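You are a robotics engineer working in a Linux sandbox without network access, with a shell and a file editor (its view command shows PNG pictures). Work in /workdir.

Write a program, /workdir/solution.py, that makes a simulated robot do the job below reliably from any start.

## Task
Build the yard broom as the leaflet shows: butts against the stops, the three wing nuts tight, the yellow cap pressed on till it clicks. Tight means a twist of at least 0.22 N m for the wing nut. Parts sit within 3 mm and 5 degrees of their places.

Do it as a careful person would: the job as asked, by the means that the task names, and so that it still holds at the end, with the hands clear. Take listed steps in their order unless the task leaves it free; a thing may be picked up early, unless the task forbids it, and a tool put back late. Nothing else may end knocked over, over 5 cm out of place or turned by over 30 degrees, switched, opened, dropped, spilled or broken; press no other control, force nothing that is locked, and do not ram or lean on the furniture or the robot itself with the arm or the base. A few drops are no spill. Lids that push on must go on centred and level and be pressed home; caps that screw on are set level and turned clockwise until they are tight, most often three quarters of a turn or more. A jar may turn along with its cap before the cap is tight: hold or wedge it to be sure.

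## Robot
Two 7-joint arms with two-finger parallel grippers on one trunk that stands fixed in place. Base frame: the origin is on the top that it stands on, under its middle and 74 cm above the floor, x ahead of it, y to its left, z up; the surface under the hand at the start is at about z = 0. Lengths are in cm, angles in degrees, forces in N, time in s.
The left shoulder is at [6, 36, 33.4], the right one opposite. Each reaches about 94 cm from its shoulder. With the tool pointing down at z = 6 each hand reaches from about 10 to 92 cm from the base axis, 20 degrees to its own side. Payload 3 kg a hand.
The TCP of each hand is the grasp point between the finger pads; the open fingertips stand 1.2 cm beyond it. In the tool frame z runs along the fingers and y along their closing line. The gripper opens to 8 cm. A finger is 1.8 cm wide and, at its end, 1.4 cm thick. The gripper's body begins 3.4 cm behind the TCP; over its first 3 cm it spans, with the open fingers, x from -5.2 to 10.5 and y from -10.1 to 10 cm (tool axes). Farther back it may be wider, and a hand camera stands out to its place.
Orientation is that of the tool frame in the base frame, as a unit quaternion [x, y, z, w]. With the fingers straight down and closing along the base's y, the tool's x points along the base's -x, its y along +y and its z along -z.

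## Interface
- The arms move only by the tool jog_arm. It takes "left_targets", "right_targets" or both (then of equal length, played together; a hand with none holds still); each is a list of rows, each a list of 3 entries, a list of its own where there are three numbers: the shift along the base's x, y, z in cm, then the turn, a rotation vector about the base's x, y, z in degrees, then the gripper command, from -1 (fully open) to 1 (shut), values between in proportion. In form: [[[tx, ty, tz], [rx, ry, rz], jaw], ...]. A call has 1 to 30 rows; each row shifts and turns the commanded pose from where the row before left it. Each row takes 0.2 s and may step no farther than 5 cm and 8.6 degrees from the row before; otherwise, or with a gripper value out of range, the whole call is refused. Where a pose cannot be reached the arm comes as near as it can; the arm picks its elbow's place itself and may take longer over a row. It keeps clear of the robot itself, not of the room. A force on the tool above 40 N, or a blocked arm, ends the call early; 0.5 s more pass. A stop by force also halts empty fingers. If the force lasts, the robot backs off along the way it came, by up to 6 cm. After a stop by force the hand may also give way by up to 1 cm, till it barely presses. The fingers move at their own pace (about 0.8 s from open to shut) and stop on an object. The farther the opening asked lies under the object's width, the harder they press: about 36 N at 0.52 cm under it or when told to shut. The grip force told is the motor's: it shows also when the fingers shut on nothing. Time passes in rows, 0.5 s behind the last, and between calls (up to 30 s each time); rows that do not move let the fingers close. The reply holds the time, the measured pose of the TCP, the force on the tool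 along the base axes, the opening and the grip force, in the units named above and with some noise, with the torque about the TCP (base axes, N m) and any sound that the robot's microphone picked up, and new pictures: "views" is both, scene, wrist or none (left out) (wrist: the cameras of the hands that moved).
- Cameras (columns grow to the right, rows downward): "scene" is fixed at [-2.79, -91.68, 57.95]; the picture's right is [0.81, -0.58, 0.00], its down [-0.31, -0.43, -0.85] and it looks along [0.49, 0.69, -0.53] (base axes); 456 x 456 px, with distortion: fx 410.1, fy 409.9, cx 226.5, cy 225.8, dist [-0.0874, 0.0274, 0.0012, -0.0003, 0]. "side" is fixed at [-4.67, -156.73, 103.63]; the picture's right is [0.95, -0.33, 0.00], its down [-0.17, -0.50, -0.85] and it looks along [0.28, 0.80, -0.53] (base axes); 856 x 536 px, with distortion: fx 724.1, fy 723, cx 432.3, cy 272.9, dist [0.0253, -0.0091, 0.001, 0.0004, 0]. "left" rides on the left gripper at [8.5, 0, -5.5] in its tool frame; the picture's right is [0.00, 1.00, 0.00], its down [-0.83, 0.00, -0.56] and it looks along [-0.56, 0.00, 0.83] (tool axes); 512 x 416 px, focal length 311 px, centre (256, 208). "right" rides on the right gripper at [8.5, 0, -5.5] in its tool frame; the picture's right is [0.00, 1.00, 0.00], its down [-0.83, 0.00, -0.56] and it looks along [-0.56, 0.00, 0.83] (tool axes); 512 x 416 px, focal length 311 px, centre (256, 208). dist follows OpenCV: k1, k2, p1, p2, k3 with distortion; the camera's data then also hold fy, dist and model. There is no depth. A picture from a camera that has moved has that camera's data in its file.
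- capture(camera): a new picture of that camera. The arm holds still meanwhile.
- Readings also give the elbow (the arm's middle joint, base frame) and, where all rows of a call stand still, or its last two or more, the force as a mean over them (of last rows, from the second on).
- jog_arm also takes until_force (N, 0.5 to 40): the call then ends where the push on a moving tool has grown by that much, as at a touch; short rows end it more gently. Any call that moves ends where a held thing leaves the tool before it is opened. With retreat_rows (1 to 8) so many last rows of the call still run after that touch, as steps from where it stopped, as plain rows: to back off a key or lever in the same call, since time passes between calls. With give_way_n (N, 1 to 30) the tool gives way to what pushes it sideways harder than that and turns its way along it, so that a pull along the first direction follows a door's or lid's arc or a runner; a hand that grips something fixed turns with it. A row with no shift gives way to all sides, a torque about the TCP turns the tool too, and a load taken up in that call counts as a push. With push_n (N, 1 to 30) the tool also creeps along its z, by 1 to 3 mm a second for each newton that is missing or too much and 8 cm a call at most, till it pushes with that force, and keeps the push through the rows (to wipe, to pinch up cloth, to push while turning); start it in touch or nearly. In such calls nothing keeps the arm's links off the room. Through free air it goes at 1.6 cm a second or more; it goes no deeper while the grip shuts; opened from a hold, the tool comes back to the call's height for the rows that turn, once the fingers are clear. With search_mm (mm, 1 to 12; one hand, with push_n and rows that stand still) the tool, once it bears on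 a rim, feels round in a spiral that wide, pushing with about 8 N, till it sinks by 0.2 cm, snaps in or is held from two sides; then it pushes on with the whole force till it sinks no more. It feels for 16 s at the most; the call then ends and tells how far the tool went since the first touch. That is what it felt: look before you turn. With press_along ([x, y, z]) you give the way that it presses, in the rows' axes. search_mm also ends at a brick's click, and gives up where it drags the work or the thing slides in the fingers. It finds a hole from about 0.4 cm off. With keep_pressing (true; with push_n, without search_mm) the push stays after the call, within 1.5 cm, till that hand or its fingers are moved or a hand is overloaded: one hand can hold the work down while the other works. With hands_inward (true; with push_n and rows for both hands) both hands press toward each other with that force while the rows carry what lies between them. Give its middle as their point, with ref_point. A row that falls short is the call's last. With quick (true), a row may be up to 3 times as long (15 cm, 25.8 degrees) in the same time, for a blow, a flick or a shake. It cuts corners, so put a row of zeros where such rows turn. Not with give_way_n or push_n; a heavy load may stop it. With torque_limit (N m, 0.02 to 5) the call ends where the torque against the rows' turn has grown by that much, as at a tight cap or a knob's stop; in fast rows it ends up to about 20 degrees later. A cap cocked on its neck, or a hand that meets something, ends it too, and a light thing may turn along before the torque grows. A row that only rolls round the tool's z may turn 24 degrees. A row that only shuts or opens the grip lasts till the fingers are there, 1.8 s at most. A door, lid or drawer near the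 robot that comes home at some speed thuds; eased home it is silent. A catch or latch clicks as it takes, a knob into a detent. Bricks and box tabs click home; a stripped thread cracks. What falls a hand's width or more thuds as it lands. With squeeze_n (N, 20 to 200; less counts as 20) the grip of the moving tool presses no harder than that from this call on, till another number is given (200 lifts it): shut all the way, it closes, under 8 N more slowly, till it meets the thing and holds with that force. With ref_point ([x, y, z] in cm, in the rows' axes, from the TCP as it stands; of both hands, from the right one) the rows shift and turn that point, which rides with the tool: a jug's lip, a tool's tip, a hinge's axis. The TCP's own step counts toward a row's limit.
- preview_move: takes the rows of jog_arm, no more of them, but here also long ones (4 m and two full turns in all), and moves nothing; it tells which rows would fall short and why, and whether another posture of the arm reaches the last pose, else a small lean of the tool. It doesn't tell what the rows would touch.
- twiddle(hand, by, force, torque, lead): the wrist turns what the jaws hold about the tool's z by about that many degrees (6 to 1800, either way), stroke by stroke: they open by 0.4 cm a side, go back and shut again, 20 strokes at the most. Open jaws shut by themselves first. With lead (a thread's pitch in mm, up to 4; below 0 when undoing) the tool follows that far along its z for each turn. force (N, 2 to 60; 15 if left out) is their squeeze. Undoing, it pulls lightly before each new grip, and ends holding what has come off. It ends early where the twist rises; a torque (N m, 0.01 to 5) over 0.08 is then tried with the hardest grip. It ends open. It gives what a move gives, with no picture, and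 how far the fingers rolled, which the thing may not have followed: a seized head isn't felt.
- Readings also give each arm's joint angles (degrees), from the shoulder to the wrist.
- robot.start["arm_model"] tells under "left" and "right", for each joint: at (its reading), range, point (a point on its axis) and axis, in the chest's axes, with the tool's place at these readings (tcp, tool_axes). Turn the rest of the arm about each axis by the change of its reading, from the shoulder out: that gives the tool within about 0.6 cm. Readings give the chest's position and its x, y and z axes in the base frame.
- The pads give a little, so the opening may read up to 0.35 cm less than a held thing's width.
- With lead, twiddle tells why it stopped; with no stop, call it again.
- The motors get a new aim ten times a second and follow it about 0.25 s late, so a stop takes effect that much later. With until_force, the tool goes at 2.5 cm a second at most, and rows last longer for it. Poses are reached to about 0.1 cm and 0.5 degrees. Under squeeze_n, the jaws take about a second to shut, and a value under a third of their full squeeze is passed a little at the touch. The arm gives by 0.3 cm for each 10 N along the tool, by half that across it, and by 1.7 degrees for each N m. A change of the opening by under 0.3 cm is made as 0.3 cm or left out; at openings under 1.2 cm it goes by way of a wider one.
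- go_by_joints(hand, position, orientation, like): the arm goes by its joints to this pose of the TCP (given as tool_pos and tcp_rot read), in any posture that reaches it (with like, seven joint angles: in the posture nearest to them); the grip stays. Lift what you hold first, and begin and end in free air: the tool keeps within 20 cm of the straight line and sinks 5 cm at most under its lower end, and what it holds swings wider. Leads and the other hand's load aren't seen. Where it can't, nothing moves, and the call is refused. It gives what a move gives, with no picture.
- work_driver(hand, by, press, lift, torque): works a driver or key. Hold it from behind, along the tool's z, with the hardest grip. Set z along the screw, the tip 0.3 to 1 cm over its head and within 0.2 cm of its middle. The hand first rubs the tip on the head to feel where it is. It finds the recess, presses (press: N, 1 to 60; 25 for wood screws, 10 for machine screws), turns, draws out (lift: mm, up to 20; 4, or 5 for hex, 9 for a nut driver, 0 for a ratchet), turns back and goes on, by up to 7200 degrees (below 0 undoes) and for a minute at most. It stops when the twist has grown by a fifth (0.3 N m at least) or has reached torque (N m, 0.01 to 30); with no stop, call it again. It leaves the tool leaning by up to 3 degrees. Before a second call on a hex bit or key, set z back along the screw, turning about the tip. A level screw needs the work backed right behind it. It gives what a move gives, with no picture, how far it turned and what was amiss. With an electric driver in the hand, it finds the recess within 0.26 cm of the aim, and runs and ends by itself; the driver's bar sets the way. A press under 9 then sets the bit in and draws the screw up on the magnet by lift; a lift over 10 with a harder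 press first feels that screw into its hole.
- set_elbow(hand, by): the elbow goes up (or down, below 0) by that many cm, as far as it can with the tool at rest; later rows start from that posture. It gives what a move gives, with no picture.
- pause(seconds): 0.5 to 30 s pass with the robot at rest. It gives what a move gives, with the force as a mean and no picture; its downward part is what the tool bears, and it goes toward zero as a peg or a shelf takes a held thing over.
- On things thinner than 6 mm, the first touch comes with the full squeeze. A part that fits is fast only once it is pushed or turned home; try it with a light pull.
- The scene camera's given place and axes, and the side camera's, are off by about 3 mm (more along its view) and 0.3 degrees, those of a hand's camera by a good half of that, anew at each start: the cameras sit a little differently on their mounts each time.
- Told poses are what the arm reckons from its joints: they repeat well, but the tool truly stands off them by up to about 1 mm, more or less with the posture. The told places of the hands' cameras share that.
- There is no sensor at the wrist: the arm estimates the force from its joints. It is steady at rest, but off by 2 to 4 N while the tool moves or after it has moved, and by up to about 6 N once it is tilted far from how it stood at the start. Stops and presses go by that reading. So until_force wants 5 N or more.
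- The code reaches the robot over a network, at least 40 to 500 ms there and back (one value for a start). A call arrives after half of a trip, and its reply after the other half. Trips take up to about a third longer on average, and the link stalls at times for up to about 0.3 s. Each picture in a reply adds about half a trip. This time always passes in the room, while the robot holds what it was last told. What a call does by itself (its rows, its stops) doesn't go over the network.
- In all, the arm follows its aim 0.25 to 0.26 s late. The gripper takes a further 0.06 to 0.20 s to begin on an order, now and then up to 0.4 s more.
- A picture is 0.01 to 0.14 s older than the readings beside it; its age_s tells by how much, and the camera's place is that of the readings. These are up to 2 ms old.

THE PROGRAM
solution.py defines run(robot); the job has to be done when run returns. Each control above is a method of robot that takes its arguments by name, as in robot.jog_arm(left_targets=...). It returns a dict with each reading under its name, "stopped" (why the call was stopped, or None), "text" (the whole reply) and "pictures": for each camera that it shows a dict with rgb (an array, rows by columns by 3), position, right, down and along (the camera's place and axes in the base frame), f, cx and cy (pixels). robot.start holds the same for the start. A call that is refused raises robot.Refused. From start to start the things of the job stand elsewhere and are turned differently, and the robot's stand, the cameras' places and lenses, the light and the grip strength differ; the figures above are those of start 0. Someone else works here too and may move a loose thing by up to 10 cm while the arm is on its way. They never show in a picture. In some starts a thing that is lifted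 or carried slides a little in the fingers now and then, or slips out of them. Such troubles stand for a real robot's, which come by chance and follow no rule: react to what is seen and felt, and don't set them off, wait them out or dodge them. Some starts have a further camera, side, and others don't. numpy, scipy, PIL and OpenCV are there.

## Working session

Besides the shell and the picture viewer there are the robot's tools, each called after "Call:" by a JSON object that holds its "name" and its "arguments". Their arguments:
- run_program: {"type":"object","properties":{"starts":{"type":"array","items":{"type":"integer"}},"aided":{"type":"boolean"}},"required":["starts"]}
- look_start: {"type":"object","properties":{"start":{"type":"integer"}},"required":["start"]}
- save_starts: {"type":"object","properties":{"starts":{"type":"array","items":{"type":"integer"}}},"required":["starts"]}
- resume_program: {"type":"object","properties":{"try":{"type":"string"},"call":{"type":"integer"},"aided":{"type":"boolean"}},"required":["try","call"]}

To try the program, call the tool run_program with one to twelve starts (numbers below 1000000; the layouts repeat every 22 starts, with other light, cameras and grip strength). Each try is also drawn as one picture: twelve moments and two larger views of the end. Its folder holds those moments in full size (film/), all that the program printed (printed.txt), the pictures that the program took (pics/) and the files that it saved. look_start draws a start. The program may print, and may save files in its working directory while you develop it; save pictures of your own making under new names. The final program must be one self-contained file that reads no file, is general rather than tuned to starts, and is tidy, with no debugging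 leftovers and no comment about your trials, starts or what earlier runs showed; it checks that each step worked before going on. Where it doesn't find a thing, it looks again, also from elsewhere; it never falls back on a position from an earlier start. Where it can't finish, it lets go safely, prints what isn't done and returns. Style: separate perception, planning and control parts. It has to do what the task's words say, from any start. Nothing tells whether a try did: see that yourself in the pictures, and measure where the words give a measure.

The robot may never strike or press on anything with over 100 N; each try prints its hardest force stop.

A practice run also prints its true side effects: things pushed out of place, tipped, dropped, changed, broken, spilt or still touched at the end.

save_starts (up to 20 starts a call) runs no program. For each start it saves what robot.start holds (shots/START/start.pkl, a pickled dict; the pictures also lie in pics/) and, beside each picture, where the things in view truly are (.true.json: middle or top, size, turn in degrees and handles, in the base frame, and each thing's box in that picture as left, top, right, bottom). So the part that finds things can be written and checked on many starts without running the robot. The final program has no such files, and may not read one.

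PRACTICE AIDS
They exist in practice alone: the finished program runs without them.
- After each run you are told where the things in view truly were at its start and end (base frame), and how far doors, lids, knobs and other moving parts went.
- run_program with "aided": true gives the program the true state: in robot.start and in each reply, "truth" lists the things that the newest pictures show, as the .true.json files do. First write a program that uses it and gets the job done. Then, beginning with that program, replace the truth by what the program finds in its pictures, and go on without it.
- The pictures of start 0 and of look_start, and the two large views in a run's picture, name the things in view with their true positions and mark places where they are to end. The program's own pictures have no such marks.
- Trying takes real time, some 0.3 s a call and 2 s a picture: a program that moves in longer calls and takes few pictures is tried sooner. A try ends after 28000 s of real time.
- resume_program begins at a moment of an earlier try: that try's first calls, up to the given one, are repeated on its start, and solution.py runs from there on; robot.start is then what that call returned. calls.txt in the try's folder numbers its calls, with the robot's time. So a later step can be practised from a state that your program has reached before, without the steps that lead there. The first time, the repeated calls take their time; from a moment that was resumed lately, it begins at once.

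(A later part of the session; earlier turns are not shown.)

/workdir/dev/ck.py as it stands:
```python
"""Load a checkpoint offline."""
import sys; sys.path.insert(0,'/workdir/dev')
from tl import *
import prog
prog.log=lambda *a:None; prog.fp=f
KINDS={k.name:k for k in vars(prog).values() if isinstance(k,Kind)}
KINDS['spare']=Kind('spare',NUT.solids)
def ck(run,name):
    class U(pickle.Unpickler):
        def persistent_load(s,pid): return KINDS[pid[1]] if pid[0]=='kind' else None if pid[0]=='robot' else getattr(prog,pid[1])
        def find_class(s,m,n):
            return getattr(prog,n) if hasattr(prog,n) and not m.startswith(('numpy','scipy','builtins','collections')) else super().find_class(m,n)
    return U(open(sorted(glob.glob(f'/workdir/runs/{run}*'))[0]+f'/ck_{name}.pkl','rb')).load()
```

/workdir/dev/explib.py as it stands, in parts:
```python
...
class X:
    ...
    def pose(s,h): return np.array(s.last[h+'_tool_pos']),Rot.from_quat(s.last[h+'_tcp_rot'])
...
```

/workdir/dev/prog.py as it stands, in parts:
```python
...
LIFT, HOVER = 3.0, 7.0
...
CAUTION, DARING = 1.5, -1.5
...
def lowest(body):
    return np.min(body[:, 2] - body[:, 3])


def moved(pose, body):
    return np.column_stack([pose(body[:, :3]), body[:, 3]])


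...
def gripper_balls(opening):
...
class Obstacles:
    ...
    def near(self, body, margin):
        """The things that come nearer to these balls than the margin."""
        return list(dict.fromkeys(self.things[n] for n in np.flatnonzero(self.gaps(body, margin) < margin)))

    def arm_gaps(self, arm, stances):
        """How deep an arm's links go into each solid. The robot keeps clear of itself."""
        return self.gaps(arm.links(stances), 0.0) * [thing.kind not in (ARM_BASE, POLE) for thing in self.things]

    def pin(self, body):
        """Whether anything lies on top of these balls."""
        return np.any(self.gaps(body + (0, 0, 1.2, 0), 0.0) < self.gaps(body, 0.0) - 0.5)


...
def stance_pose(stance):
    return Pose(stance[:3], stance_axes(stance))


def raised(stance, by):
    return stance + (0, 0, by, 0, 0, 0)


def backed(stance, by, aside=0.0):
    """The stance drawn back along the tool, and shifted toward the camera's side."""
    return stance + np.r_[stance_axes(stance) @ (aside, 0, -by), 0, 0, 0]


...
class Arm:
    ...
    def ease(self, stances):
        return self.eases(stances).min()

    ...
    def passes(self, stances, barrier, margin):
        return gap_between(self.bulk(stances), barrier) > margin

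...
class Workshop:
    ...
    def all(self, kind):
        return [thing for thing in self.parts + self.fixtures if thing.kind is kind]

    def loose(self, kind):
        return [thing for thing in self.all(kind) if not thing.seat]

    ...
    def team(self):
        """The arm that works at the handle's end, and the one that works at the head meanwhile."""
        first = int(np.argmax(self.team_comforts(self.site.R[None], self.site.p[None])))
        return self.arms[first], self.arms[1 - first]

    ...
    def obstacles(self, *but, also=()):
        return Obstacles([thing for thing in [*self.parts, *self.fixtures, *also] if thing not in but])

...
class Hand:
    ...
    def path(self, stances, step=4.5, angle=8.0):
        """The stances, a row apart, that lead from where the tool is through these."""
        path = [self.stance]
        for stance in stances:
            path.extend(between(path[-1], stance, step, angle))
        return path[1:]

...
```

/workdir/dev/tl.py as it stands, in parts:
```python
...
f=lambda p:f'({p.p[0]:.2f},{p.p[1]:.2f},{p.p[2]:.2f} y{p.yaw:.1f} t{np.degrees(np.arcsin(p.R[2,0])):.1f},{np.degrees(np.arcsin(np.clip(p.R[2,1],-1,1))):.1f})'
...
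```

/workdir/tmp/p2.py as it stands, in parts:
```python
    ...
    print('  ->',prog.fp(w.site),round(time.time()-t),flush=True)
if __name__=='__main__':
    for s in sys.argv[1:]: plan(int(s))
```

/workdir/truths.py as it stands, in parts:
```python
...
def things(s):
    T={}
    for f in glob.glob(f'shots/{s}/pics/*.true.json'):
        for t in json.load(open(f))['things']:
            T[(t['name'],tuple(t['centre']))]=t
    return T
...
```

Call:
{"name": "run_program", "arguments": {"starts": [66,67,80,81,82,83,84,85,86,87,91,95]}}

```text
start 66: the program ran to its end; ended at 2595 s after 1548 calls; force stops 0; side effects: none; picture: runs/044_start66/film.png
truly, at the start (base frame, cm): grooved broom shell middle [31.6, 7.3, 2.4], turned 165.0 degrees; broom bundle middle [18.3, -41.6, 1.2], turned -89.0 degrees; broom bundle middle [25.6, -41.7, 1.2], turned -86.0 degrees; broom bundle middle [31.6, -39.5, 1.2], turned -90.0 degrees; broom bundle middle [36.2, -40.4, 1.2], turned -90.0 degrees; broom bundle middle [41.2, -41.0, 1.2], turned -90.0 degrees; broom bundle middle [46.0, -41.0, 1.2], turned -90.0 degrees; broom bundle middle [50.8, -41.0, 1.2], turned -90.0 degrees; broom bundle middle [56.5, -34.4, 1.2], turned -90.0 degrees; broom handle middle [38.5, -13.5, 1.2], turned -180.0 degrees; handle grip middle [45.6, -19.1, 5.5], turned -115.0 degrees; clamp bar middle [57.2, 4.3, 2.2], turned 3.0 degrees; broom head cover middle [64.5, 36.4, 1.1], turned 19.0 degrees; washer middle [51.0, 15.5, 1.8], turned 93.0 degrees; washer middle [51.3, 10.5, 1.8], turned 93.0 degrees; washer middle [51.6, 5.5, 1.8], turned 93.0 degrees
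truly, at the end (base frame, cm): grooved broom shell middle [33.5, 0.5, 2.4], turned -60.0 degrees; broom bundle middle [16.1, 10.4, 1.5], turned 65.0 degrees; broom bundle middle [18.5, 12.1, 1.5], turned 67.0 degrees; broom bundle middle [23.3, 15.3, 1.5], turned 70.0 degrees; broom bundle middle [26.0, 16.7, 1.5], turned 52.0 degrees; broom bundle middle [20.9, 13.7, 1.5], turned 70.0 degrees; broom bundle middle [33.7, 20.4, 1.5], turned 22.0 degrees; broom bundle middle [28.5, 18.0, 1.5], turned 38.0 degrees; broom bundle middle [31.1, 19.2, 1.5], turned 30.0 degrees; broom handle middle [42.4, -14.8, 1.7], turned 29.0 degrees; handle grip middle [47.1, -22.5, 1.6], turned 29.0 degrees; clamp bar middle [31.6, 3.9, 2.5], turned -60.0 degrees; broom head cover middle [33.5, 0.4, 3.8], turned -61.0 degrees; washer middle [22.3, -1.3, 3.4], turned 89.0 degrees; washer middle [40.8, 9.1, 3.4], turned 90.0 degrees; washer middle [35.5, -3.2, 3.4], turned 87.0 degrees
The handle stays a little out of line with the head.
done

start 67: the program ran to its end; ended at 1057 s after 529 calls; force stops 0; side effects: none; picture: runs/044_start67/film.png
truly, at the start (base frame, cm): grooved broom shell middle [31.4, 47.1, 2.4], turned 158.0 degrees; broom bundle middle [12.4, -1.6, 1.2], turned -107.0 degrees; broom bundle middle [24.5, -5.4, 1.2], turned -91.0 degrees; broom bundle middle [31.6, -1.0, 1.2], turned -90.0 degrees; broom bundle middle [36.4, -1.0, 1.2], turned -90.0 degrees; broom bundle middle [41.2, -1.0, 1.2], turned -90.0 degrees; broom bundle middle [46.0, -1.0, 1.2], turned -90.0 degrees; broom bundle middle [50.8, -1.0, 1.2], turned -90.0 degrees; broom bundle middle [60.0, -0.6, 1.2], turned -94.0 degrees; broom handle middle [37.0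, 28.1, 1.2], turned 179.0 degrees; handle grip middle [16.5, 24.3, 5.5], turned -122.0 degrees; clamp bar middle [53.9, 45.3, 2.2], turned -1.0 degrees; broom head cover middle [55.1, 74.4, 1.1], turned -68.0 degrees; washer middle [48.6, 57.0, 1.8], turned 89.0 degrees; washer middle [48.5, 52.0, 1.8], turned 89.0 degrees; washer middle [48.4, 47.0, 1.8], turned 89.0 degrees
truly, at the end (base frame, cm): grooved broom shell middle [40.0, 25.3, 2.4], turned 94.0 degrees; broom bundle middle [51.6, 8.9, 1.5], turned -151.0 degrees; broom bundle middle [45.6, 7.9, 1.5], turned -28.0 degrees; broom bundle middle [31.2, 7.4, 1.5], turned -66.0 degrees; broom bundle middle [43.0, 7.6, 1.5], turned -36.0 degrees; broom bundle middle [48.7, 8.4, 1.5], turned -70.0 degrees; broom bundle middle [34.2, 7.3, 1.5], turned -59.0 degrees; broom bundle middle [40.0, 7.4, 1.5], turned -47.0 degrees; broom bundle middle [37.2, 7.2, 1.5], turned -138.0 degrees; broom handle middle [44.3, 64.5, 1.2], turned -103.0 degrees; handle grip middle [22.4, 67.3, 1.5], turned 146.0 degrees; clamp bar middle [40.3, 21.4, 2.6], turned -86.0 degrees; broom head cover middle [55.1, 74.4, 1.1], turned -68.0 degrees; washer middle [48.6, 57.0, 1.8], turned 89.0 degrees; washer middle [48.5, 52.0, 1.8], turned 89.0 degrees; washer middle [48.4, 47.0, 1.8], turned 89.0 degrees
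FAILED ne 3049, in guarded
    try: job.work(**kw); print('done' if not job.undone() else 'paused')
         ~~~~~~~~^^^^^^
  File "solution.py", line 2950, in work
    raise Trouble(str(trouble))
<run_path>.Trouble: the hole of the handle does not face up

['1 handle to fit', '1 cover to fit', '3 washer to fit', '3 wing nut to fit', '1 grip to fit', '1 cap to fit', 'wing nuts to tighten', 'handle to set straight']

start 80: the program ran to its end; ended at 1087 s after 551 calls; force stops 0; side effects: none; picture: runs/044_start80/film.png
truly, at the start (base frame, cm): grooved broom shell middle [33.2, 33.5, 2.4], turned -86.0 degrees; broom bundle middle [12.9, -1.3, 1.2], turned -91.0 degrees; broom bundle middle [22.4, -6.4, 1.2], turned -95.0 degrees; broom bundle middle [30.9, -15.8, 1.2], turned -93.0 degrees; broom bundle middle [36.4, -11.0, 1.2], turned -90.0 degrees; broom bundle middle [41.2, -11.0, 1.2], turned -90.0 degrees; broom bundle middle [46.0, -11.0, 1.2], turned -90.0 degrees; broom bundle middle [50.8, -11.0, 1.2], turned -90.0 degrees; broom bundle middle [61.4, -8.3, 1.2], turned -87.0 degrees; broom handle middle [38.2, 17.8, 1.2], turned -179.0 degrees; handle grip middle [45.8, 12.3, 5.5], turned -97.0 degrees; clamp bar middle [55.9, 34.5, 2.2], turned 0.0 degrees; broom head cover middle [53.9, 64.6, 1.1], turned 40.0 degrees; washer middle [50.3, 46.0, 1.8], turned 90.0 degrees; washer middle [50.3, 41.0, 1.8], turned 90.0 degrees; washer middle [50.3, 36.0, 1.8], turned 90.0 degrees
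truly, at the end (base frame, cm): grooved broom shell middle [39.1, 15.3, 2.4], turned 94.0 degrees; broom bundle middle [50.4, -1.2, 1.5], turned -127.0 degrees; broom bundle middle [47.6, -1.7, 1.5], turned -128.0 degrees; broom bundle middle [29.8, -2.4, 1.5], turned -55.0 degrees; broom bundle middle [32.9, -2.6, 1.5], turned -46.0 degrees; broom bundle middle [38.8, -2.6, 1.5], turned -76.0 degrees; broom bundle middle [35.8, -2.7, 1.5], turned -63.0 degrees; broom bundle middle [41.7, -2.4, 1.5], turned -127.0 degrees; broom bundle middle [44.6, -2.1, 1.5], turned -128.0 degrees; broom handle middle [38.0, 32.9, 1.4], turned -87.0 degrees; handle grip middle [69.9, 52.3, 1.5], turned -75.0 degrees; clamp bar middle [39.3, 11.4, 2.6], turned -86.0 degrees; broom head cover middle [39.1, 15.2, 3.9], turned 94.0 degrees; washer middle [28.7, 10.7, 3.4], turned -27.0 degrees; washer middle [49.9, 12.0, 3.4], turned -26.0 degrees; washer middle [42.1, 23.4, 0.1], turned 173.0 degrees
FAILED ution.py", line 3049, in guarded
    try: job.work(**kw); print('done' if not job.undone() else 'paused')
         ~~~~~~~~^^^^^^
  File "solution.py", line 2950, in work
    raise Trouble(str(trouble))
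<run_path>.Trouble: the washer cannot be moved

['1 washer to fit', '3 wing nut to fit', '1 grip to fit', '1 cap to fit', 'wing nuts to tighten', 'handle to set straight']

start 81: the program ran to its end; ended at 1990 s after 1335 calls; force stops 0; side effects: none; picture: runs/044_start81/film.png
truly, at the start (base frame, cm): grooved broom shell middle [24.9, 13.5, 2.4], turned -75.0 degrees; broom bundle middle [17.8, -33.5, 1.2], turned -81.0 degrees; broom bundle middle [26.2, -30.7, 1.2], turned -92.0 degrees; broom bundle middle [31.6, -31.0, 1.2], turned -90.0 degrees; broom bundle middle [36.4, -31.0, 1.2], turned -90.0 degrees; broom bundle middle [41.5, -29.2, 1.2], turned -90.0 degrees; broom bundle middle [46.0, -31.0, 1.2], turned -90.0 degrees; broom bundle middle [50.8, -31.0, 1.2], turned -90.0 degrees; broom bundle middle [58.9, -27.3, 1.2], turned -87.0 degrees; broom handle middle [29.6, -2.3, 1.2], turned 176.0 degrees; handle grip middle [44.9, -7.7, 5.5], turned -89.0 degrees; clamp bar middle [58.4, 14.8, 2.2], turned -3.0 degrees; broom head cover middle [49.5, 48.7, 1.1], turned 63.0 degrees; washer middle [53.3, 26.6, 1.8], turned 87.0 degrees; washer middle [53.1, 21.6, 1.8], turned 87.0 degrees; washer middle [52.9, 16.6, 1.8], turned 87.0 degrees
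truly, at the end (base frame, cm): grooved broom shell middle [31.9, 8.0, 2.4], turned 69.0 degrees; broom bundle middle [27.1, -9.3, 1.5], turned -178.0 degrees; broom bundle middle [19.0, -5.9, 1.5], turned 156.0 degrees; broom bundle middle [16.4, -4.6, 1.5], turned 23.0 degrees; broom bundle middle [21.7, -7.2, 1.5], turned 165.0 degrees; broom bundle middle [24.4, -8.3, 1.5], turned 172.0 degrees; broom bundle middle [29.9, -10.2, 1.5], turned -171.0 degrees; broom bundle middle [32.7, -11.0, 1.5], turned -168.0 degrees; broom bundle middle [35.5, -11.7, 1.5], turned -168.0 degrees; broom handle middle [38.1, 24.5, 1.7], turned 157.0 degrees; handle grip middle [41.3, 32.9, 1.6], turned 159.0 degrees; clamp bar middle [30.6, 4.3, 2.5], turned 69.0 degrees; broom head cover middle [31.9, 7.9, 3.8], turned 69.0 degrees; hanging cap middle [44.1, 40.1, 1.7], turned 157.0 degrees; wing nut middle [33.3, 11.9, 4.5], turned -21.0 degrees; wing nut middle [20.6, 8.0, 4.5], turned 41.0 degrees
done

start 82: the program ran to its end; ended at 1862 s after 1015 calls; force stops 0; side effects: none; picture: runs/044_start82/film.png
truly, at the start (base frame, cm): grooved broom shell middle [32.3, 43.1, 2.4], turned -54.0 degrees; broom bundle middle [12.1, 0.2, 1.2], turned -86.0 degrees; broom bundle middle [21.7, -1.8, 1.2], turned -87.0 degrees; broom bundle middle [29.6, -1.5, 1.2], turned -85.0 degrees; broom bundle middle [36.4, -1.0, 1.2], turned -90.0 degrees; broom bundle middle [41.2, -1.0, 1.2], turned -90.0 degrees; broom bundle middle [46.0, -1.0, 1.2], turned -90.0 degrees; broom bundle middle [50.8, -1.0, 1.2], turned -90.0 degrees; broom bundle middle [59.4, 4.7, 1.2], turned -85.0 degrees; broom handle middle [39.0, 25.7, 1.2], turned 178.0 degrees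; handle grip middle [34.3, 20.2, 5.5], turned -121.0 degrees; clamp bar middle [55.9, 44.5, 2.2], turned 0.0 degrees; broom head cover middle [55.3, 77.0, 1.1], turned -109.0 degrees; washer middle [50.3, 56.0, 1.8], turned 90.0 degrees; washer middle [50.3, 51.0, 1.8], turned 90.0 degrees; washer middle [50.3, 46.0, 1.8], turned 90.0 degrees
truly, at the end (base frame, cm): grooved broom shell middle [40.9, 25.3, 2.4], turned 81.0 degrees; broom bundle middle [48.3, 6.3, 1.5], turned -41.0 degrees; broom bundle middle [45.4, 6.5, 1.5], turned -52.0 degrees; broom bundle middle [28.3, 9.8, 1.5], turned -69.0 degrees; broom bundle middle [31.1, 9.0, 1.5], turned -71.0 degrees; broom bundle middle [33.9, 8.2, 1.5], turned -74.0 degrees; broom bundle middle [36.8, 7.6, 1.5], turned -77.0 degrees; broom bundle middle [39.6, 7.2, 1.5], turned -71.0 degrees; broom bundle middle [42.5, 6.8, 1.5], turned -62.0 degrees; broom handle middle [43.7, 42.7, 1.7], turned 57.0 degrees; handle grip middle [32.0, 64.0, 1.5], turned 151.0 degrees; clamp bar middle [40.3, 21.4, 2.5], turned 81.0 degrees; broom head cover middle [40.9, 25.2, 3.8], turned 81.0 degrees; washer middle [29.8, 23.2, 3.4], turned 170.0 degrees; hanging cap middle [23.6, 70.0, 1.4], turned -3.0 degrees; wing nut middle [29.8, 23.2, 4.4], turned 61.0 degrees
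FAILED olution.py", line 3049, in guarded
    try: job.work(**kw); print('done' if not job.undone() else 'paused')
         ~~~~~~~~^^^^^^
  File "solution.py", line 2950, in work
    raise Trouble(str(trouble))
<run_path>.Trouble: the grip cannot be moved

['1 grip to fit', '1 cap to fit', 'handle to set straight']

start 83: the program ran to its end; ended at 1832 s after 1073 calls; force stops 0; side effects: none; picture: runs/044_start83/film.png
truly, at the start (base frame, cm): grooved broom shell middle [35.6, 53.8, 2.4], turned -173.0 degrees; broom bundle middle [13.6, -7.1, 1.2], turned -81.0 degrees; broom bundle middle [25.5, -3.2, 1.2], turned -92.0 degrees; broom bundle middle [31.6, -11.0, 1.2], turned -90.0 degrees; broom bundle middle [36.4, -11.0, 1.2], turned -90.0 degrees; broom bundle middle [41.2, -9.6, 1.2], turned -90.0 degrees; broom bundle middle [46.1, -12.3, 1.2], turned -89.0 degrees; broom bundle middle [50.8, -11.0, 1.2], turned -90.0 degrees; broom bundle middle [58.3, -10.1, 1.2], turned -92.0 degrees; broom handle middle [40.2, 18.0, 1.2], turned -178.0 degrees; handle grip middle [32.6, 24.9, 5.5], turned 19.0 degrees; clamp bar middle [58.3, 37.0, 2.2], turned 9.0 degrees; broom head cover middle [61.7, 66.6, 1.1], turned 29.0 degrees; washer middle [51.1, 47.6, 1.8], turned 99.0 degrees; washer middle [51.8, 42.6, 1.8], turned 99.0 degrees; washer middle [52.6, 37.7, 1.8], turned 99.0 degrees
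truly, at the end (base frame, cm): grooved broom shell middle [41.2, 16.4, 2.4], turned 92.0 degrees; broom bundle middle [52.1, -0.9, 1.5], turned 11.0 degrees; broom bundle middle [46.2, -1.5, 1.5], turned -7.0 degrees; broom bundle middle [49.1, -1.1, 1.5], turned 1.0 degrees; broom bundle middle [31.7, -1.2, 1.5], turned -35.0 degrees; broom bundle middle [37.5, -1.7, 1.5], turned -34.0 degrees; broom bundle middle [40.4, -1.7, 1.5], turned -27.0 degrees; broom bundle middle [34.6, -1.4, 1.5], turned -36.0 degrees; broom bundle middle [43.3, -1.6, 1.5], turned -18.0 degrees; broom handle middle [40.7, 34.0, 1.7], turned 4.0 degrees; handle grip middle [40.4, 43.1, 1.6], turned 2.0 degrees; clamp bar middle [41.3, 12.6, 2.5], turned 92.0 degrees; broom head cover middle [41.3, 16.4, 3.8], turned 92.0 degrees; washer middle [41.1, 20.6, 3.4], turned -32.0 degrees; washer middle [51.9, 12.7, 3.4], turned -177.0 degrees; washer middle [30.7, 12.2, 3.4], turned -178.0 degrees
done

start 84: the program ran to its end; ended at 786 s after 478 calls; force stops 0; side effects: none; picture: runs/044_start84/film.png
truly, at the start (base frame, cm): grooved broom shell middle [27.5, 39.9, 2.4], turned -107.0 degrees; broom bundle middle [11.8, 7.4, 1.2], turned -75.0 degrees; broom bundle middle [21.8, -0.5, 1.2], turned -90.0 degrees; broom bundle middle [30.9, 0.4, 1.2], turned -93.0 degrees; broom bundle middle [36.5, 0.2, 1.2], turned -90.0 degrees; broom bundle middle [41.2, -1.0, 1.2], turned -90.0 degrees; broom bundle middle [46.0, -1.0, 1.2], turned -90.0 degrees; broom bundle middle [50.8, -1.0, 1.2], turned -90.0 degrees; broom bundle middle [60.4, 1.9, 1.2], turned -87.0 degrees; broom handle middle [38.5, 26.5, 1.2], turned -180.0 degrees; handle grip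 middle [24.0, 20.9, 5.5], turned 96.0 degrees; clamp bar middle [52.0, 45.8, 2.2], turned 1.0 degrees; broom head cover middle [54.7, 72.7, 1.1], turned -88.0 degrees; washer middle [46.2, 57.2, 1.8], turned 91.0 degrees; washer middle [46.3, 52.2, 1.8], turned 91.0 degrees; washer middle [46.4, 47.2, 1.8], turned 91.0 degrees
truly, at the end (base frame, cm): grooved broom shell middle [38.0, 25.3, 2.4], turned 86.0 degrees; broom bundle middle [47.2, 7.6, 1.5], turned -102.0 degrees; broom bundle middle [26.7, 8.8, 1.5], turned -23.0 degrees; broom bundle middle [29.6, 8.3, 1.5], turned -18.0 degrees; broom bundle middle [32.4, 7.9, 1.5], turned -46.0 degrees; broom bundle middle [38.3, 7.4, 1.5], turned -166.0 degrees; broom bundle middle [35.4, 7.6, 1.5], turned -161.0 degrees; broom bundle middle [41.2, 7.1, 1.5], turned -160.0 degrees; broom bundle middle [44.1, 7.4, 1.5], turned -162.0 degrees; broom handle middle [39.2, 42.9, 1.4], turned -94.0 degrees; handle grip middle [31.0, 65.8, 1.5], turned -14.0 degrees; clamp bar middle [37.7, 21.4, 2.6], turned -94.0 degrees; broom head cover middle [38.0, 25.3, 3.9], turned 87.0 degrees; washer middle [46.2, 57.2, 1.8], turned 91.0 degrees; washer middle [46.3, 52.2, 1.8], turned 91.0 degrees; washer middle [56.1, 14.2, 0.1], turned 76.0 degrees
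FAILED .py", line 3049, in guarded
    try: job.work(**kw); print('done' if not job.undone() else 'paused')
         ~~~~~~~~^^^^^^
  File "solution.py", line 2950, in work
    raise Trouble(str(trouble))
<run_path>.Trouble: the right hand has no clear way

['3 washer to fit', '3 wing nut to fit', '1 grip to fit', '1 cap to fit', 'wing nuts to tighten', 'handle to set straight']

start 85: the program ran to its end; ended at 2218 s after 1194 calls; force stops 1, the hardest at 40 N; side effects: none; picture: runs/044_start85/film.png
truly, at the start (base frame, cm): grooved broom shell middle [31.0, 40.8, 2.4], turned -103.0 degrees; broom bundle middle [13.9, -10.5, 1.2], turned -72.0 degrees; broom bundle middle [25.5, -9.9, 1.2], turned -89.0 degrees; broom bundle middle [31.6, -11.7, 1.2], turned -91.0 degrees; broom bundle middle [36.4, -11.0, 1.2], turned -90.0 degrees; broom bundle middle [41.0, -13.2, 1.2], turned -90.0 degrees; broom bundle middle [46.0, -11.0, 1.2], turned -90.0 degrees; broom bundle middle [50.8, -11.0, 1.2], turned -90.0 degrees; broom bundle middle [60.5, -7.8, 1.2], turned -93.0 degrees; broom handle middle [28.0, 19.5, 1.2], turned -170.0 degrees; handle grip middle [11.2, 11.7, 5.5], turned 39.0 degrees; clamp bar middle [55.9, 34.5, 2.2], turned 0.0 degrees; broom head cover middle [50.1, 64.4, 1.1], turned 179.0 degrees; washer middle [50.3, 46.0, 1.8], turned 90.0 degrees; washer middle [50.3, 41.0, 1.8], turned 90.0 degrees; washer middle [50.3, 36.0, 1.8], turned 90.0 degrees
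truly, at the end (base frame, cm): grooved broom shell middle [39.1, 13.4, 2.4], turned 91.0 degrees; broom bundle middle [49.6, -3.8, 1.5], turned 26.0 degrees; broom bundle middle [46.9, -4.2, 1.5], turned 3.0 degrees; broom bundle middle [29.4, -3.9, 1.5], turned 173.0 degrees; broom bundle middle [32.3, -4.5, 1.5], turned -31.0 degrees; broom bundle middle [35.2, -4.6, 1.5], turned -29.0 degrees; broom bundle middle [38.1, -4.6, 1.5], turned -23.0 degrees; broom bundle middle [41.0, -4.4, 1.5], turned -13.0 degrees; broom bundle middle [44.0, -4.6, 1.5], turned -4.0 degrees; broom handle middle [38.9, 31.0, 1.7], turned 2.0 degrees; handle grip middle [38.8, 40.0, 1.6], turned 1.0 degrees; clamp bar middle [39.2, 9.5, 2.5], turned -89.0 degrees; broom head cover middle [39.2, 13.4, 3.8], turned 91.0 degrees; washer middle [39.1, 17.6, 3.4], turned -44.0 degrees; washer middle [49.8, 9.7, 3.4], turned -30.0 degrees; washer middle [28.6, 9.4, 3.4], turned -29.0 degrees
solution.py:798: RuntimeWarning: overflow encountered in scalar subtract
  scores.append(((yellow & inside).sum() - (yellow & near & ~(inside | allowed)).sum()) / inside.sum())
done

start 86: the program ran to its end; ended at 535 s after 294 calls; force stops 0; side effects: none; picture: runs/044_start86/film.png
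truly, at the start (base frame, cm): grooved broom shell middle [33.2, 44.7, 2.4], turned -154.0 degrees; broom bundle middle [16.0, -0.2, 1.2], turned -84.0 degrees; broom bundle middle [24.5, -3.1, 1.2], turned -90.0 degrees; broom bundle middle [31.0, -1.9, 1.2], turned -87.0 degrees; broom bundle middle [36.4, -1.0, 1.2], turned -90.0 degrees; broom bundle middle [41.2, -1.0, 1.2], turned -90.0 degrees; broom bundle middle [46.0, -1.0, 1.2], turned -90.0 degrees; broom bundle middle [50.8, -1.0, 1.2], turned -90.0 degrees; broom bundle middle [58.1, 1.9, 1.2], turned -84.0 degrees; broom handle middle [37.6, 26.9, 1.2], turned -176.0 degrees; handle grip middle [58.5, 23.3, 5.5], turned -97.0 degrees; clamp bar middle [55.0, 46.1, 2.2], turned -2.0 degrees; broom head cover middle [46.8, 75.9, 1.1], turned 162.0 degrees; washer middle [49.8, 57.8, 1.8], turned 88.0 degrees; washer middle [49.6, 52.8, 1.8], turned 88.0 degrees; washer middle [49.5, 47.8, 1.8], turned 88.0 degrees
truly, at the end (base frame, cm): grooved broom shell middle [40.0, 26.3, 3.8], turned 94.0 degrees; broom bundle middle [16.0, -0.2, 1.2], turned -84.0 degrees; broom bundle middle [24.5, -3.1, 1.2], turned -90.0 degrees; broom bundle middle [31.0, -1.9, 1.2], turned -87.0 degrees; broom bundle middle [36.4, -1.0, 1.2], turned -90.0 degrees; broom bundle middle [41.2, -1.0, 1.2], turned -90.0 degrees; broom bundle middle [46.0, -1.0, 1.2], turned -90.0 degrees; broom bundle middle [50.8, -1.0, 1.2], turned -90.0 degrees; broom bundle middle [58.1, 1.9, 1.2], turned -84.0 degrees; broom handle middle [44.1, 21.1, 1.2], turned -85.0 degrees; handle grip middle [23.4, 70.4, 1.5], turned -60.0 degrees; clamp bar middle [55.0, 46.1, 2.2], turned -2.0 degrees; broom head cover middle [46.8, 75.9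, 1.1], turned 162.0 degrees; washer middle [49.8, 57.8, 1.8], turned 88.0 degrees; washer middle [49.6, 52.8, 1.8], turned 88.0 degrees; washer middle [49.5, 47.8, 1.8], turned 88.0 degrees
FAILED  in guarded
    try: job.work(**kw); print('done' if not job.undone() else 'paused')
         ~~~~~~~~^^^^^^
  File "solution.py", line 2950, in work
    raise Trouble(str(trouble))
<run_path>.Trouble: the shell is not where the broom is to be built

['1 shell to fit', '8 bundle to fit', '1 clamp bar to fit', '1 handle to fit', '1 cover to fit', '3 washer to fit', '3 wing nut to fit', '1 grip to fit', '1 cap to fit', 'butts to bring to the stops', 'wing nuts to tighten', 'handle to set straight']

start 87: the program ran to its end; ended at 2772 s after 1561 calls; force stops 0; side effects: none; picture: runs/044_start87/film.png
truly, at the start (base frame, cm): grooved broom shell middle [37.8, 54.3, 2.4], turned 9.0 degrees; broom bundle middle [20.7, -8.4, 1.2], turned -89.0 degrees; broom bundle middle [13.7, -3.5, 1.2], turned -96.0 degrees; broom bundle middle [29.7, -15.3, 1.2], turned -85.0 degrees; broom bundle middle [36.4, -11.0, 1.2], turned -90.0 degrees; broom bundle middle [41.2, -11.0, 1.2], turned -90.0 degrees; broom bundle middle [46.0, -11.0, 1.2], turned -90.0 degrees; broom bundle middle [50.8, -11.0, 1.2], turned -90.0 degrees; broom bundle middle [58.7, -4.2, 1.2], turned -88.0 degrees; broom handle middle [38.5, 16.5, 1.2], turned -180.0 degrees; handle grip middle [27.9, 33.1, 5.5], turned -175.0 degrees; clamp bar middle [57.5, 36.0, 2.2], turned -5.0 degrees; broom head cover middle [59.6, 66.5, 1.1], turned 4.0 degrees; washer middle [53.0, 47.9, 1.8], turned 85.0 degrees; washer middle [52.5, 43.0, 1.8], turned 85.0 degrees; washer middle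 [52.1, 38.0, 1.8], turned 85.0 degrees
truly, at the end (base frame, cm): grooved broom shell middle [41.1, 15.4, 2.4], turned 90.0 degrees; broom bundle middle [48.5, -2.1, 1.5], turned -160.0 degrees; broom bundle middle [51.4, -1.7, 1.5], turned -169.0 degrees; broom bundle middle [31.1, -1.8, 1.5], turned -146.0 degrees; broom bundle middle [33.8, -2.1, 1.5], turned -117.0 degrees; broom bundle middle [36.7, -2.4, 1.5], turned -57.0 degrees; broom bundle middle [39.7, -2.5, 1.5], turned -57.0 degrees; broom bundle middle [42.6, -2.5, 1.5], turned -71.0 degrees; broom bundle middle [45.5, -2.3, 1.5], turned -116.0 degrees; broom handle middle [41.0, 33.0, 1.4], turned -90.0 degrees; handle grip middle [72.2, 61.1, 1.5], turned -74.0 degrees; clamp bar middle [41.0, 11.4, 2.6], turned -90.0 degrees; broom head cover middle [41.0, 15.4, 3.9], turned 90.0 degrees; washer middle [53.0, 47.9, 1.8], turned 85.0 degrees; washer middle [49.1, 6.8, 2.5], turned -140.0 degrees; washer middle [30.4, 11.4, 3.4], turned -30.0 degrees
FAILED tion.py", line 3049, in guarded
    try: job.work(**kw); print('done' if not job.undone() else 'paused')
         ~~~~~~~~^^^^^^
  File "solution.py", line 2950, in work
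    raise Trouble(str(trouble))
<run_path>.Trouble: a washer is not to be found

['2 washer to fit', '3 wing nut to fit', '1 grip to fit', '1 cap to fit', 'wing nuts to tighten', 'handle to set straight']

start 91: the program ran to its end; ended at 2231 s after 1024 calls; force stops 1, the hardest at 40 N; side effects: none; picture: runs/044_start91/film.png
truly, at the start (base frame, cm): grooved broom shell middle [26.3, 39.4, 2.4], turned -166.0 degrees; broom bundle middle [16.8, -5.7, 1.2], turned -91.0 degrees; broom bundle middle [25.8, -10.7, 1.2], turned -92.0 degrees; broom bundle middle [31.6, -11.0, 1.2], turned -90.0 degrees; broom bundle middle [36.4, -11.0, 1.2], turned -90.0 degrees; broom bundle middle [41.2, -11.0, 1.2], turned -90.0 degrees; broom bundle middle [46.0, -11.0, 1.2], turned -90.0 degrees; broom bundle middle [50.8, -11.0, 1.2], turned -90.0 degrees; broom bundle middle [56.6, -11.6, 1.2], turned -94.0 degrees; broom handle middle [27.1, 18.2, 1.2], turned 180.0 degrees; handle grip middle [63.1, -1.9, 5.5], turned -137.0 degrees; clamp bar middle [52.8, 38.0, 2.2], turned 8.0 degrees; broom head cover middle [55.3, 66.3, 1.1], turned 121.0 degrees; washer middle [45.7, 48.6, 1.8], turned 98.0 degrees; washer middle [46.4, 43.7, 1.8], turned 98.0 degrees; washer middle [47.0, 38.7, 1.8], turned 98.0 degrees
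truly, at the end (base frame, cm): grooved broom shell middle [38.2, 15.1, 2.4], turned 86.0 degrees; broom bundle middle [44.4, -2.9, 1.5], turned -6.0 degrees; broom bundle middle [41.5, -3.0, 1.5], turned -12.0 degrees; broom bundle middle [27.1, -1.4, 1.5], turned -38.0 degrees; broom bundle middle [30.0, -1.9, 1.5], turned -38.0 degrees; broom bundle middle [35.7, -2.6, 1.5], turned -31.0 degrees; broom bundle middle [32.8, -2.3, 1.5], turned -35.0 degrees; broom bundle middle [38.6, -2.9, 1.5], turned -22.0 degrees; broom bundle middle [47.3, -2.8, 1.5], turned 6.0 degrees; broom handle middle [39.4, 32.8, 1.7], turned 0.0 degrees; handle grip middle [40.1, 41.8, 1.6], turned -4.0 degrees; clamp bar middle [38.0, 11.3, 2.5], turned 86.0 degrees; broom head cover middle [38.3, 15.1, 3.8], turned 86.0 degrees; washer middle [38.5, 19.4, 3.4], turned -144.0 degrees; hanging cap middle [58.1, 13.4, 1.4], turned -100.0 degrees; wing nut middle [27.4, 12.0, 4.4], turned 140.0 degrees
FAILED solution.py", line 3049, in guarded
    try: job.work(**kw); print('done' if not job.undone() else 'paused')
         ~~~~~~~~^^^^^^
  File "solution.py", line 2950, in work
    raise Trouble(str(trouble))
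<run_path>.Trouble: the cap cannot be moved

['1 cap to fit', 'handle to set straight']

start 95: the program ran to its end; ended at 1373 s after 941 calls; force stops 0; side effects: none; picture: runs/044_start95/film.png
truly, at the start (base frame, cm): grooved broom shell middle [35.0, 16.7, 2.4], turned -179.0 degrees; broom bundle middle [18.4, -27.1, 1.2], turned -92.0 degrees; broom bundle middle [24.3, -29.0, 1.2], turned -88.0 degrees; broom bundle middle [31.6, -31.0, 1.2], turned -90.0 degrees; broom bundle middle [36.4, -31.0, 1.2], turned -90.0 degrees; broom bundle middle [41.2, -31.0, 1.2], turned -90.0 degrees; broom bundle middle [46.0, -31.0, 1.2], turned -90.0 degrees; broom bundle middle [50.8, -31.0, 1.2], turned -90.0 degrees; broom bundle middle [60.1, -34.1, 1.2], turned -85.0 degrees; broom handle middle [38.5, -3.5, 1.2], turned -180.0 degrees; clamp bar middle [55.0, 13.4, 2.2], turned -3.0 degrees; broom head cover middle [51.2, 42.5, 1.1], turned -87.0 degrees; washer middle [50.0, 25.2, 1.8], turned 87.0 degrees; washer middle [49.7, 20.2, 1.8], turned 87.0 degrees; washer middle [49.5, 15.2, 1.8], turned 87.0 degrees; hanging cap middle [43.0, -8.7, 1.4], turned -58.0 degrees
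truly, at the end (base frame, cm): grooved broom shell middle [31.8, 11.3, 2.4], turned 66.0 degrees; broom bundle middle [31.4, -7.7, 1.5], turned -159.0 degrees; broom bundle middle [23.2, -4.5, 1.5], turned -139.0 degrees; broom bundle middle [15.6, -0.3, 1.5], turned -53.0 degrees; broom bundle middle [18.1, -1.8, 1.5], turned -63.0 degrees; broom bundle middle [34.2, -8.6, 1.5], turned -155.0 degrees; broom bundle middle [26.0, -5.7, 1.5], turned -151.0 degrees; broom bundle middle [20.6, -3.2, 1.5], turned -95.0 degrees; broom bundle middle [28.6, -6.7, 1.5], turned -155.0 degrees; broom handle middle [38.7, 27.5, 1.4], turned -113.0 degrees; handle grip middle [34.1, 48.1, 1.5], turned 75.0 degrees; clamp bar middle [30.1, 7.7, 2.6], turned 66.0 degrees; broom head cover middle [31.8, 11.2, 3.9], turned 66.0 degrees; washer middle [33.5, 15.1, 3.6], turned 156.0 degrees; washer middle [39.9, 3.4, 3.4], turned 156.0 degrees; washer middle [20.5, 12.0, 3.4], turned 156.0 degrees
FAILED , line 3049, in guarded
    try: job.work(**kw); print('done' if not job.undone() else 'paused')
         ~~~~~~~~^^^^^^
  File "solution.py", line 2950, in work
    raise Trouble(str(trouble))
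<run_path>.Trouble: the wing nut does not lie as it did

['1 wing nut to fit', '1 grip to fit', '1 cap to fit', 'wing nuts to tighten', 'handle to set straight']
```

```bash
cd /workdir; for s in 66 81 83 85 91 82; do echo "== $s"; grep -n "^TROUBLE\|^END\|^ASKEW\|^to go\|^pushed\|^pressed\|^started\|^twisted" runs/044_start$s/log.txt | cut -c1-110 | awk '{k=$0; sub(/^[0-9]+:/,"",k); if(k!=p) print; p=k}'; done
```

```text
== 66
693:TROUBLE the handle is not where it was
1317:ASKEW 0.713714059064813
1357:ASKEW 0.49048078585420285
1563:started 0 1.209762166364058 [31.79 -0.    0.08] [-2.3 -0.3  0. ]
1566:pushed -0.5851896550019097 [  6.8 -12.5  -3.5] None
1573:to go grip [0. 0. 0.]
1661:started 0 1.1533231349481667 [31.85 -0.01 -0.03] [-0.1 -1.8  0.4]
1664:pushed 0.0921708381746158 [ 3.1 -5.3 -0.9] None
1671:to go cap [ 0.6  -0.   -0.01]
1676:pressed 22 [-0.74  1.33  0.15] [ 1.1 -2.5 -1.1] None
1682:to go cap [ 0.48  0.06 -0.02]
1687:pressed 30 [-0.96  1.51  0.06] [-0.9 -2.1 -3.4] snap
1693:to go cap [ 0.27  0.06 -0.02]
1714:ASKEW 0.6978870122317176
1757:ASKEW 0.6600670505781352
1800:ASKEW 0.6155133310962526
1843:ASKEW 0.5716255726404142
1850:END [] cpu 137 wall min 117
== 81
235:TROUBLE the shell slipped out of the fingers
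943:TROUBLE the wing nut has slid in the fingers
1222:ASKEW -1.2525311309359495
1260:ASKEW -0.5473632708200284
1297:ASKEW 0.1816692172204739
1533:started 0 1.1172560085371899 [31.88 -0.06 -0.06] [-0.1  3.1 -1.5]
1536:pushed -0.5257368667660344 [ 5.9 21.6 -3.7] None
1545:to go grip [0.03 0.   0.  ]
1603:started 0 1.033975371384173 [31.97 -0.02  0.  ] [ 1.2  4.  -2.5]
1606:pushed 0.10460590444718158 [ 3.8  8.8 -2.5] None
1614:to go cap [ 0.53 -0.09 -0.03]
1620:pressed 22 [-0.36 -1.39  0.08] [0.2 2.  0.6] snap
1627:to go cap [ 0.2  -0.1  -0.03]
1642:ASKEW 0.3296617405408142
1649:END [] cpu 103 wall min 87
== 83
501:TROUBLE the handle is not where it was
563:TROUBLE the left hand has no clear way
1001:ASKEW -0.9849520795415287
1033:ASKEW -0.5096971429291557
1065:ASKEW -0.08069735649795007
1221:started 0 1.2213373927840898 [31.78  0.06 -0.  ] [-3.2  0.4 -1.4]
1224:pushed -0.493395277337389 [-3.2 20.6 -1.9] None
1231:to go grip [-0.05  0.    0.  ]
1295:started 0 1.1596647728554075 [31.84  0.02  0.01] [ 2.1  1.8 -2.7]
1298:pushed 0.0198562282546529 [-3.7  5.9 -0.5] None
1305:to go cap [ 0.62  0.07 -0.01]
1310:pressed 22 [-0.   -1.77  0.12] [-3.2  3.7  0.8] snap
1317:to go cap [0.22 0.21 0.01]
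1331:ASKEW 0.5625487188958118
1362:ASKEW 0.5757333929734614
1393:ASKEW 0.3678635190453292
1400:END [] cpu 103 wall min 90
== 85
392:TROUBLE the bundle slipped out of the fingers
631:TROUBLE the handle slipped out of the fingers
809:TROUBLE the washer slipped out of the fingers
944:TROUBLE the wing nut has slid in the fingers
1208:ASKEW -0.0727778552526388
1411:started 0 1.111925513303909 [31.89 -0.04  0.04] [-1.6  0.6  0.8]
1414:pushed -0.7119891207635201 [-0.7 16.3  0.6] None
1422:to go grip [-0.02  0.    0.  ]
1445:TROUBLE the cap slipped out of the fingers
1500:TROUBLE the cap is not where it was
1585:started 0 1.220758104103652 [31.78 -0.   -0.02] [-0.6  0.2 -0.1]
1588:pushed 0.10937569146815969 [ 0.3  8.8 -0.4] None
1595:to go cap [0.48 0.   0.02]
1601:pressed 22 [ 0.09 -1.55  0.07] [0.3 2.6 0.7] None
1607:to go cap [0.38 0.   0.02]
1612:pressed 30 [ 0.02 -1.73  0.06] [-0.6  0.5 -0.5] snap
1618:to go cap [0.21 0.14 0.02]
1632:ASKEW 0.18138032898895062
1638:END [] cpu 134 wall min 96
== 91
611:TROUBLE the cover slipped out of the fingers
646:TROUBLE the cover is not where it was
798:TROUBLE the fingers missed the wing nut
1091:ASKEW -0.6296954103605117
1125:ASKEW 0.07209336236337549
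1320:started 0 1.3402954820511503 [31.66  0.11  0.06] [-1.5  0.3 -1.5]
1323:pushed -0.6753577932786222 [ 0.  18.  -2.8] None
1330:to go grip [-0.02  0.    0.  ]
1338:TROUBLE the cap cannot be moved
1509:END ['1 cap to fit', 'handle to set straight'] cpu 239 wall min 89
== 82
224:TROUBLE the fingers met something over the cap
1091:ASKEW -1.4588462099749222
1122:ASKEW -0.7009790107843799
1152:ASKEW -0.6041650398877607
1183:ASKEW 0.05144864695154183
1302:TROUBLE the grip cannot be moved
1474:END ['1 grip to fit', '1 cap to fit', 'handle to set straight'] cpu 204 wall min 79
```

```bash
cd /workdir && cat > tmp/why.py <<'EOF'
import sys; sys.path.insert(0,'/workdir/dev')
from ck import *
from collections import Counter
def why(s,arm,tool,opening,o,peek=0.0):
    stance, hand = arm.stance(tool), gripper_balls(round(opening, 1))
    body, above = moved(tool, hand), [backed(stance, HOVER), backed(stance, HOVER, peek)]
    way = np.array([stance, raised(stance, LIFT), *above]); r=[]
    if lowest(body)<=-0.05: r.append('low')
    if arm.ease(way)<=0: r.append('ease%.1f'%arm.ease(way))
    r+=['hit:'+t.kind.name for t in o.near(body,0.1)][:2]
    if any(other is arm and np.all(np.abs(stance - failed) < (2, 2, 10, 12, 5, 5)) for other, failed in s.refused): r.append('refused')
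    g=o.arm_gaps(arm,way)
    if g.any(): r.append('arm:'+o.things[int(np.argmin(g))].kind.name)
    if not arm.passes(way,s.barriers[arm],s.caution): r.append('barrier')
    r+=['up:'+t.kind.name for up in above for t in o.near(moved(stance_pose(up),hand),0.9)][:1]
    return ' '.join(r) or 'OK'
def report(run,kind,name='fail'):
    j=ck(run,name); s=j.shop; s.caution=DARING
    print('site',f(s.site),'planned',f(s.planned),'team',s.team()[0].side)
    print('; '.join(t.kind.name+f(t.pose)+('LOST' if t.lost else '') for t in s.parts+s.fixtures[4:] if not t.seat))
    for t in s.loose(kind):
        o=s.obstacles(t); print(t.kind.name,f(t.pose),'pinned',o.pin(t.body))
        for a in s.arms: print('  ',a.side,dict(Counter(why(s,a,t.pose@g.tool,g.opening,o) for g in kind.grasps(t.pose))))
    return j
if __name__=='__main__':
    report(sys.argv[1],KINDS[sys.argv[2]])
EOF
python3 tmp/why.py 044_start82 grip; python3 tmp/why.py 044_start91 cap; python3 tmp/why.py 044_start80 washer | head -8
```

```text
site (41.16,25.16,0.00 y80.6 t0.0,0.0) planned (41.00,26.00,0.00 y86.0 t0.0,0.0) team left
grip(29.32,59.15,1.47 y60.7 t0.0,0.0); cap(23.52,67.85,1.40 y87.6 t0.0,0.0); tray(52.87,44.65,-0.00 y0.1 t0.0,0.0); leaflet(65.53,35.83,-0.00 y-4.0 t58.0,0.0); wall(0.00,92.77,0.00 y90.0 t0.0,0.0); other work(-0.00,-22.13,-0.00 y0.0 t0.0,0.0)
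grip (29.32,59.15,1.47 y60.7 t0.0,0.0) pinned False
   left {'OK': 6}
   right {'ease-26.1 barrier': 2, 'ease-22.8 barrier': 2, 'ease-29.5 barrier': 2}
site (38.27,15.01,0.00 y85.9 t0.0,0.0) planned (38.00,16.00,0.00 y90.0 t0.0,0.0) team left
cap(60.18,12.99,1.40 y170.4 t0.0,0.0); tray(49.75,37.65,-0.00 y6.7 t0.0,0.0); leaflet(66.03,22.60,0.00 y2.2 t58.0,0.0); wall(0.00,83.18,0.00 y90.0 t0.0,0.0); other work(-0.00,-32.10,-0.00 y0.0 t0.0,0.0)
cap (60.18,12.99,1.40 y170.4 t0.0,0.0) pinned False
   left {'OK': 2}
   right {'OK': 2}
site (39.15,15.44,0.00 y93.8 t0.0,0.0) planned (39.00,16.00,0.00 y94.0 t0.0,0.0) team left
washer(42.18,23.52,0.20 y0.0 t0.0,0.0); grip(75.28,53.87,1.47 y-164.5 t0.0,0.0); cap(59.06,15.82,1.40 y-120.3 t0.0,0.0); wing nut(18.09,5.53,0.00 y-170.8 t0.0,0.0); wing nut(60.88,33.15,0.70 y111.6 t-0.0,90.0); wing nut(50.44,27.09,0.80 y179.8 t0.0,0.0); tray(53.02,34.75,-0.00 y-0.2 t0.0,0.0); leaflet(66.00,19.18,0.00 y-1.1 t58.0,0.0); wall(0.00,82.34,0.00 y90.0 t0.0,0.0); other work(-0.00,-31.95,-0.00 y0.0 t0.0,0.0)
washer (42.18,23.52,0.20 y0.0 t0.0,0.0) pinned False
   left {'hit:shell hit:cover': 4, 'low hit:shell hit:cover': 2, 'hit:shell hit:handle': 7, 'low hit:shell hit:handle': 4, 'low ease-0.6 hit:shell hit:handle': 1, 'ease-4.5 hit:shell hit:handle': 1, 'low ease-6.4 hit:shell hit:handle': 1, 'low ease-1.4 hit:shell hit:handle': 1, 'low ease-2.4 hit:shell hit:cover': 1, 'low ease-3.2 hit:shell hit:handle': 1, 'low hit:handle hit:cover': 1}
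   right {'hit:shell hit:cover': 4, 'low hit:shell hit:cover': 3, 'hit:shell hit:handle': 6, 'low hit:shell hit:handle': 6, 'low hit:handle hit:cover': 1, 'ease-2.1 hit:shell hit:handle': 1, 'low ease-4.2 hit:shell hit:handle': 1, 'ease-1.4 hit:shell hit:handle': 1, 'low ease-2.2 hit:shell hit:handle': 1}
```

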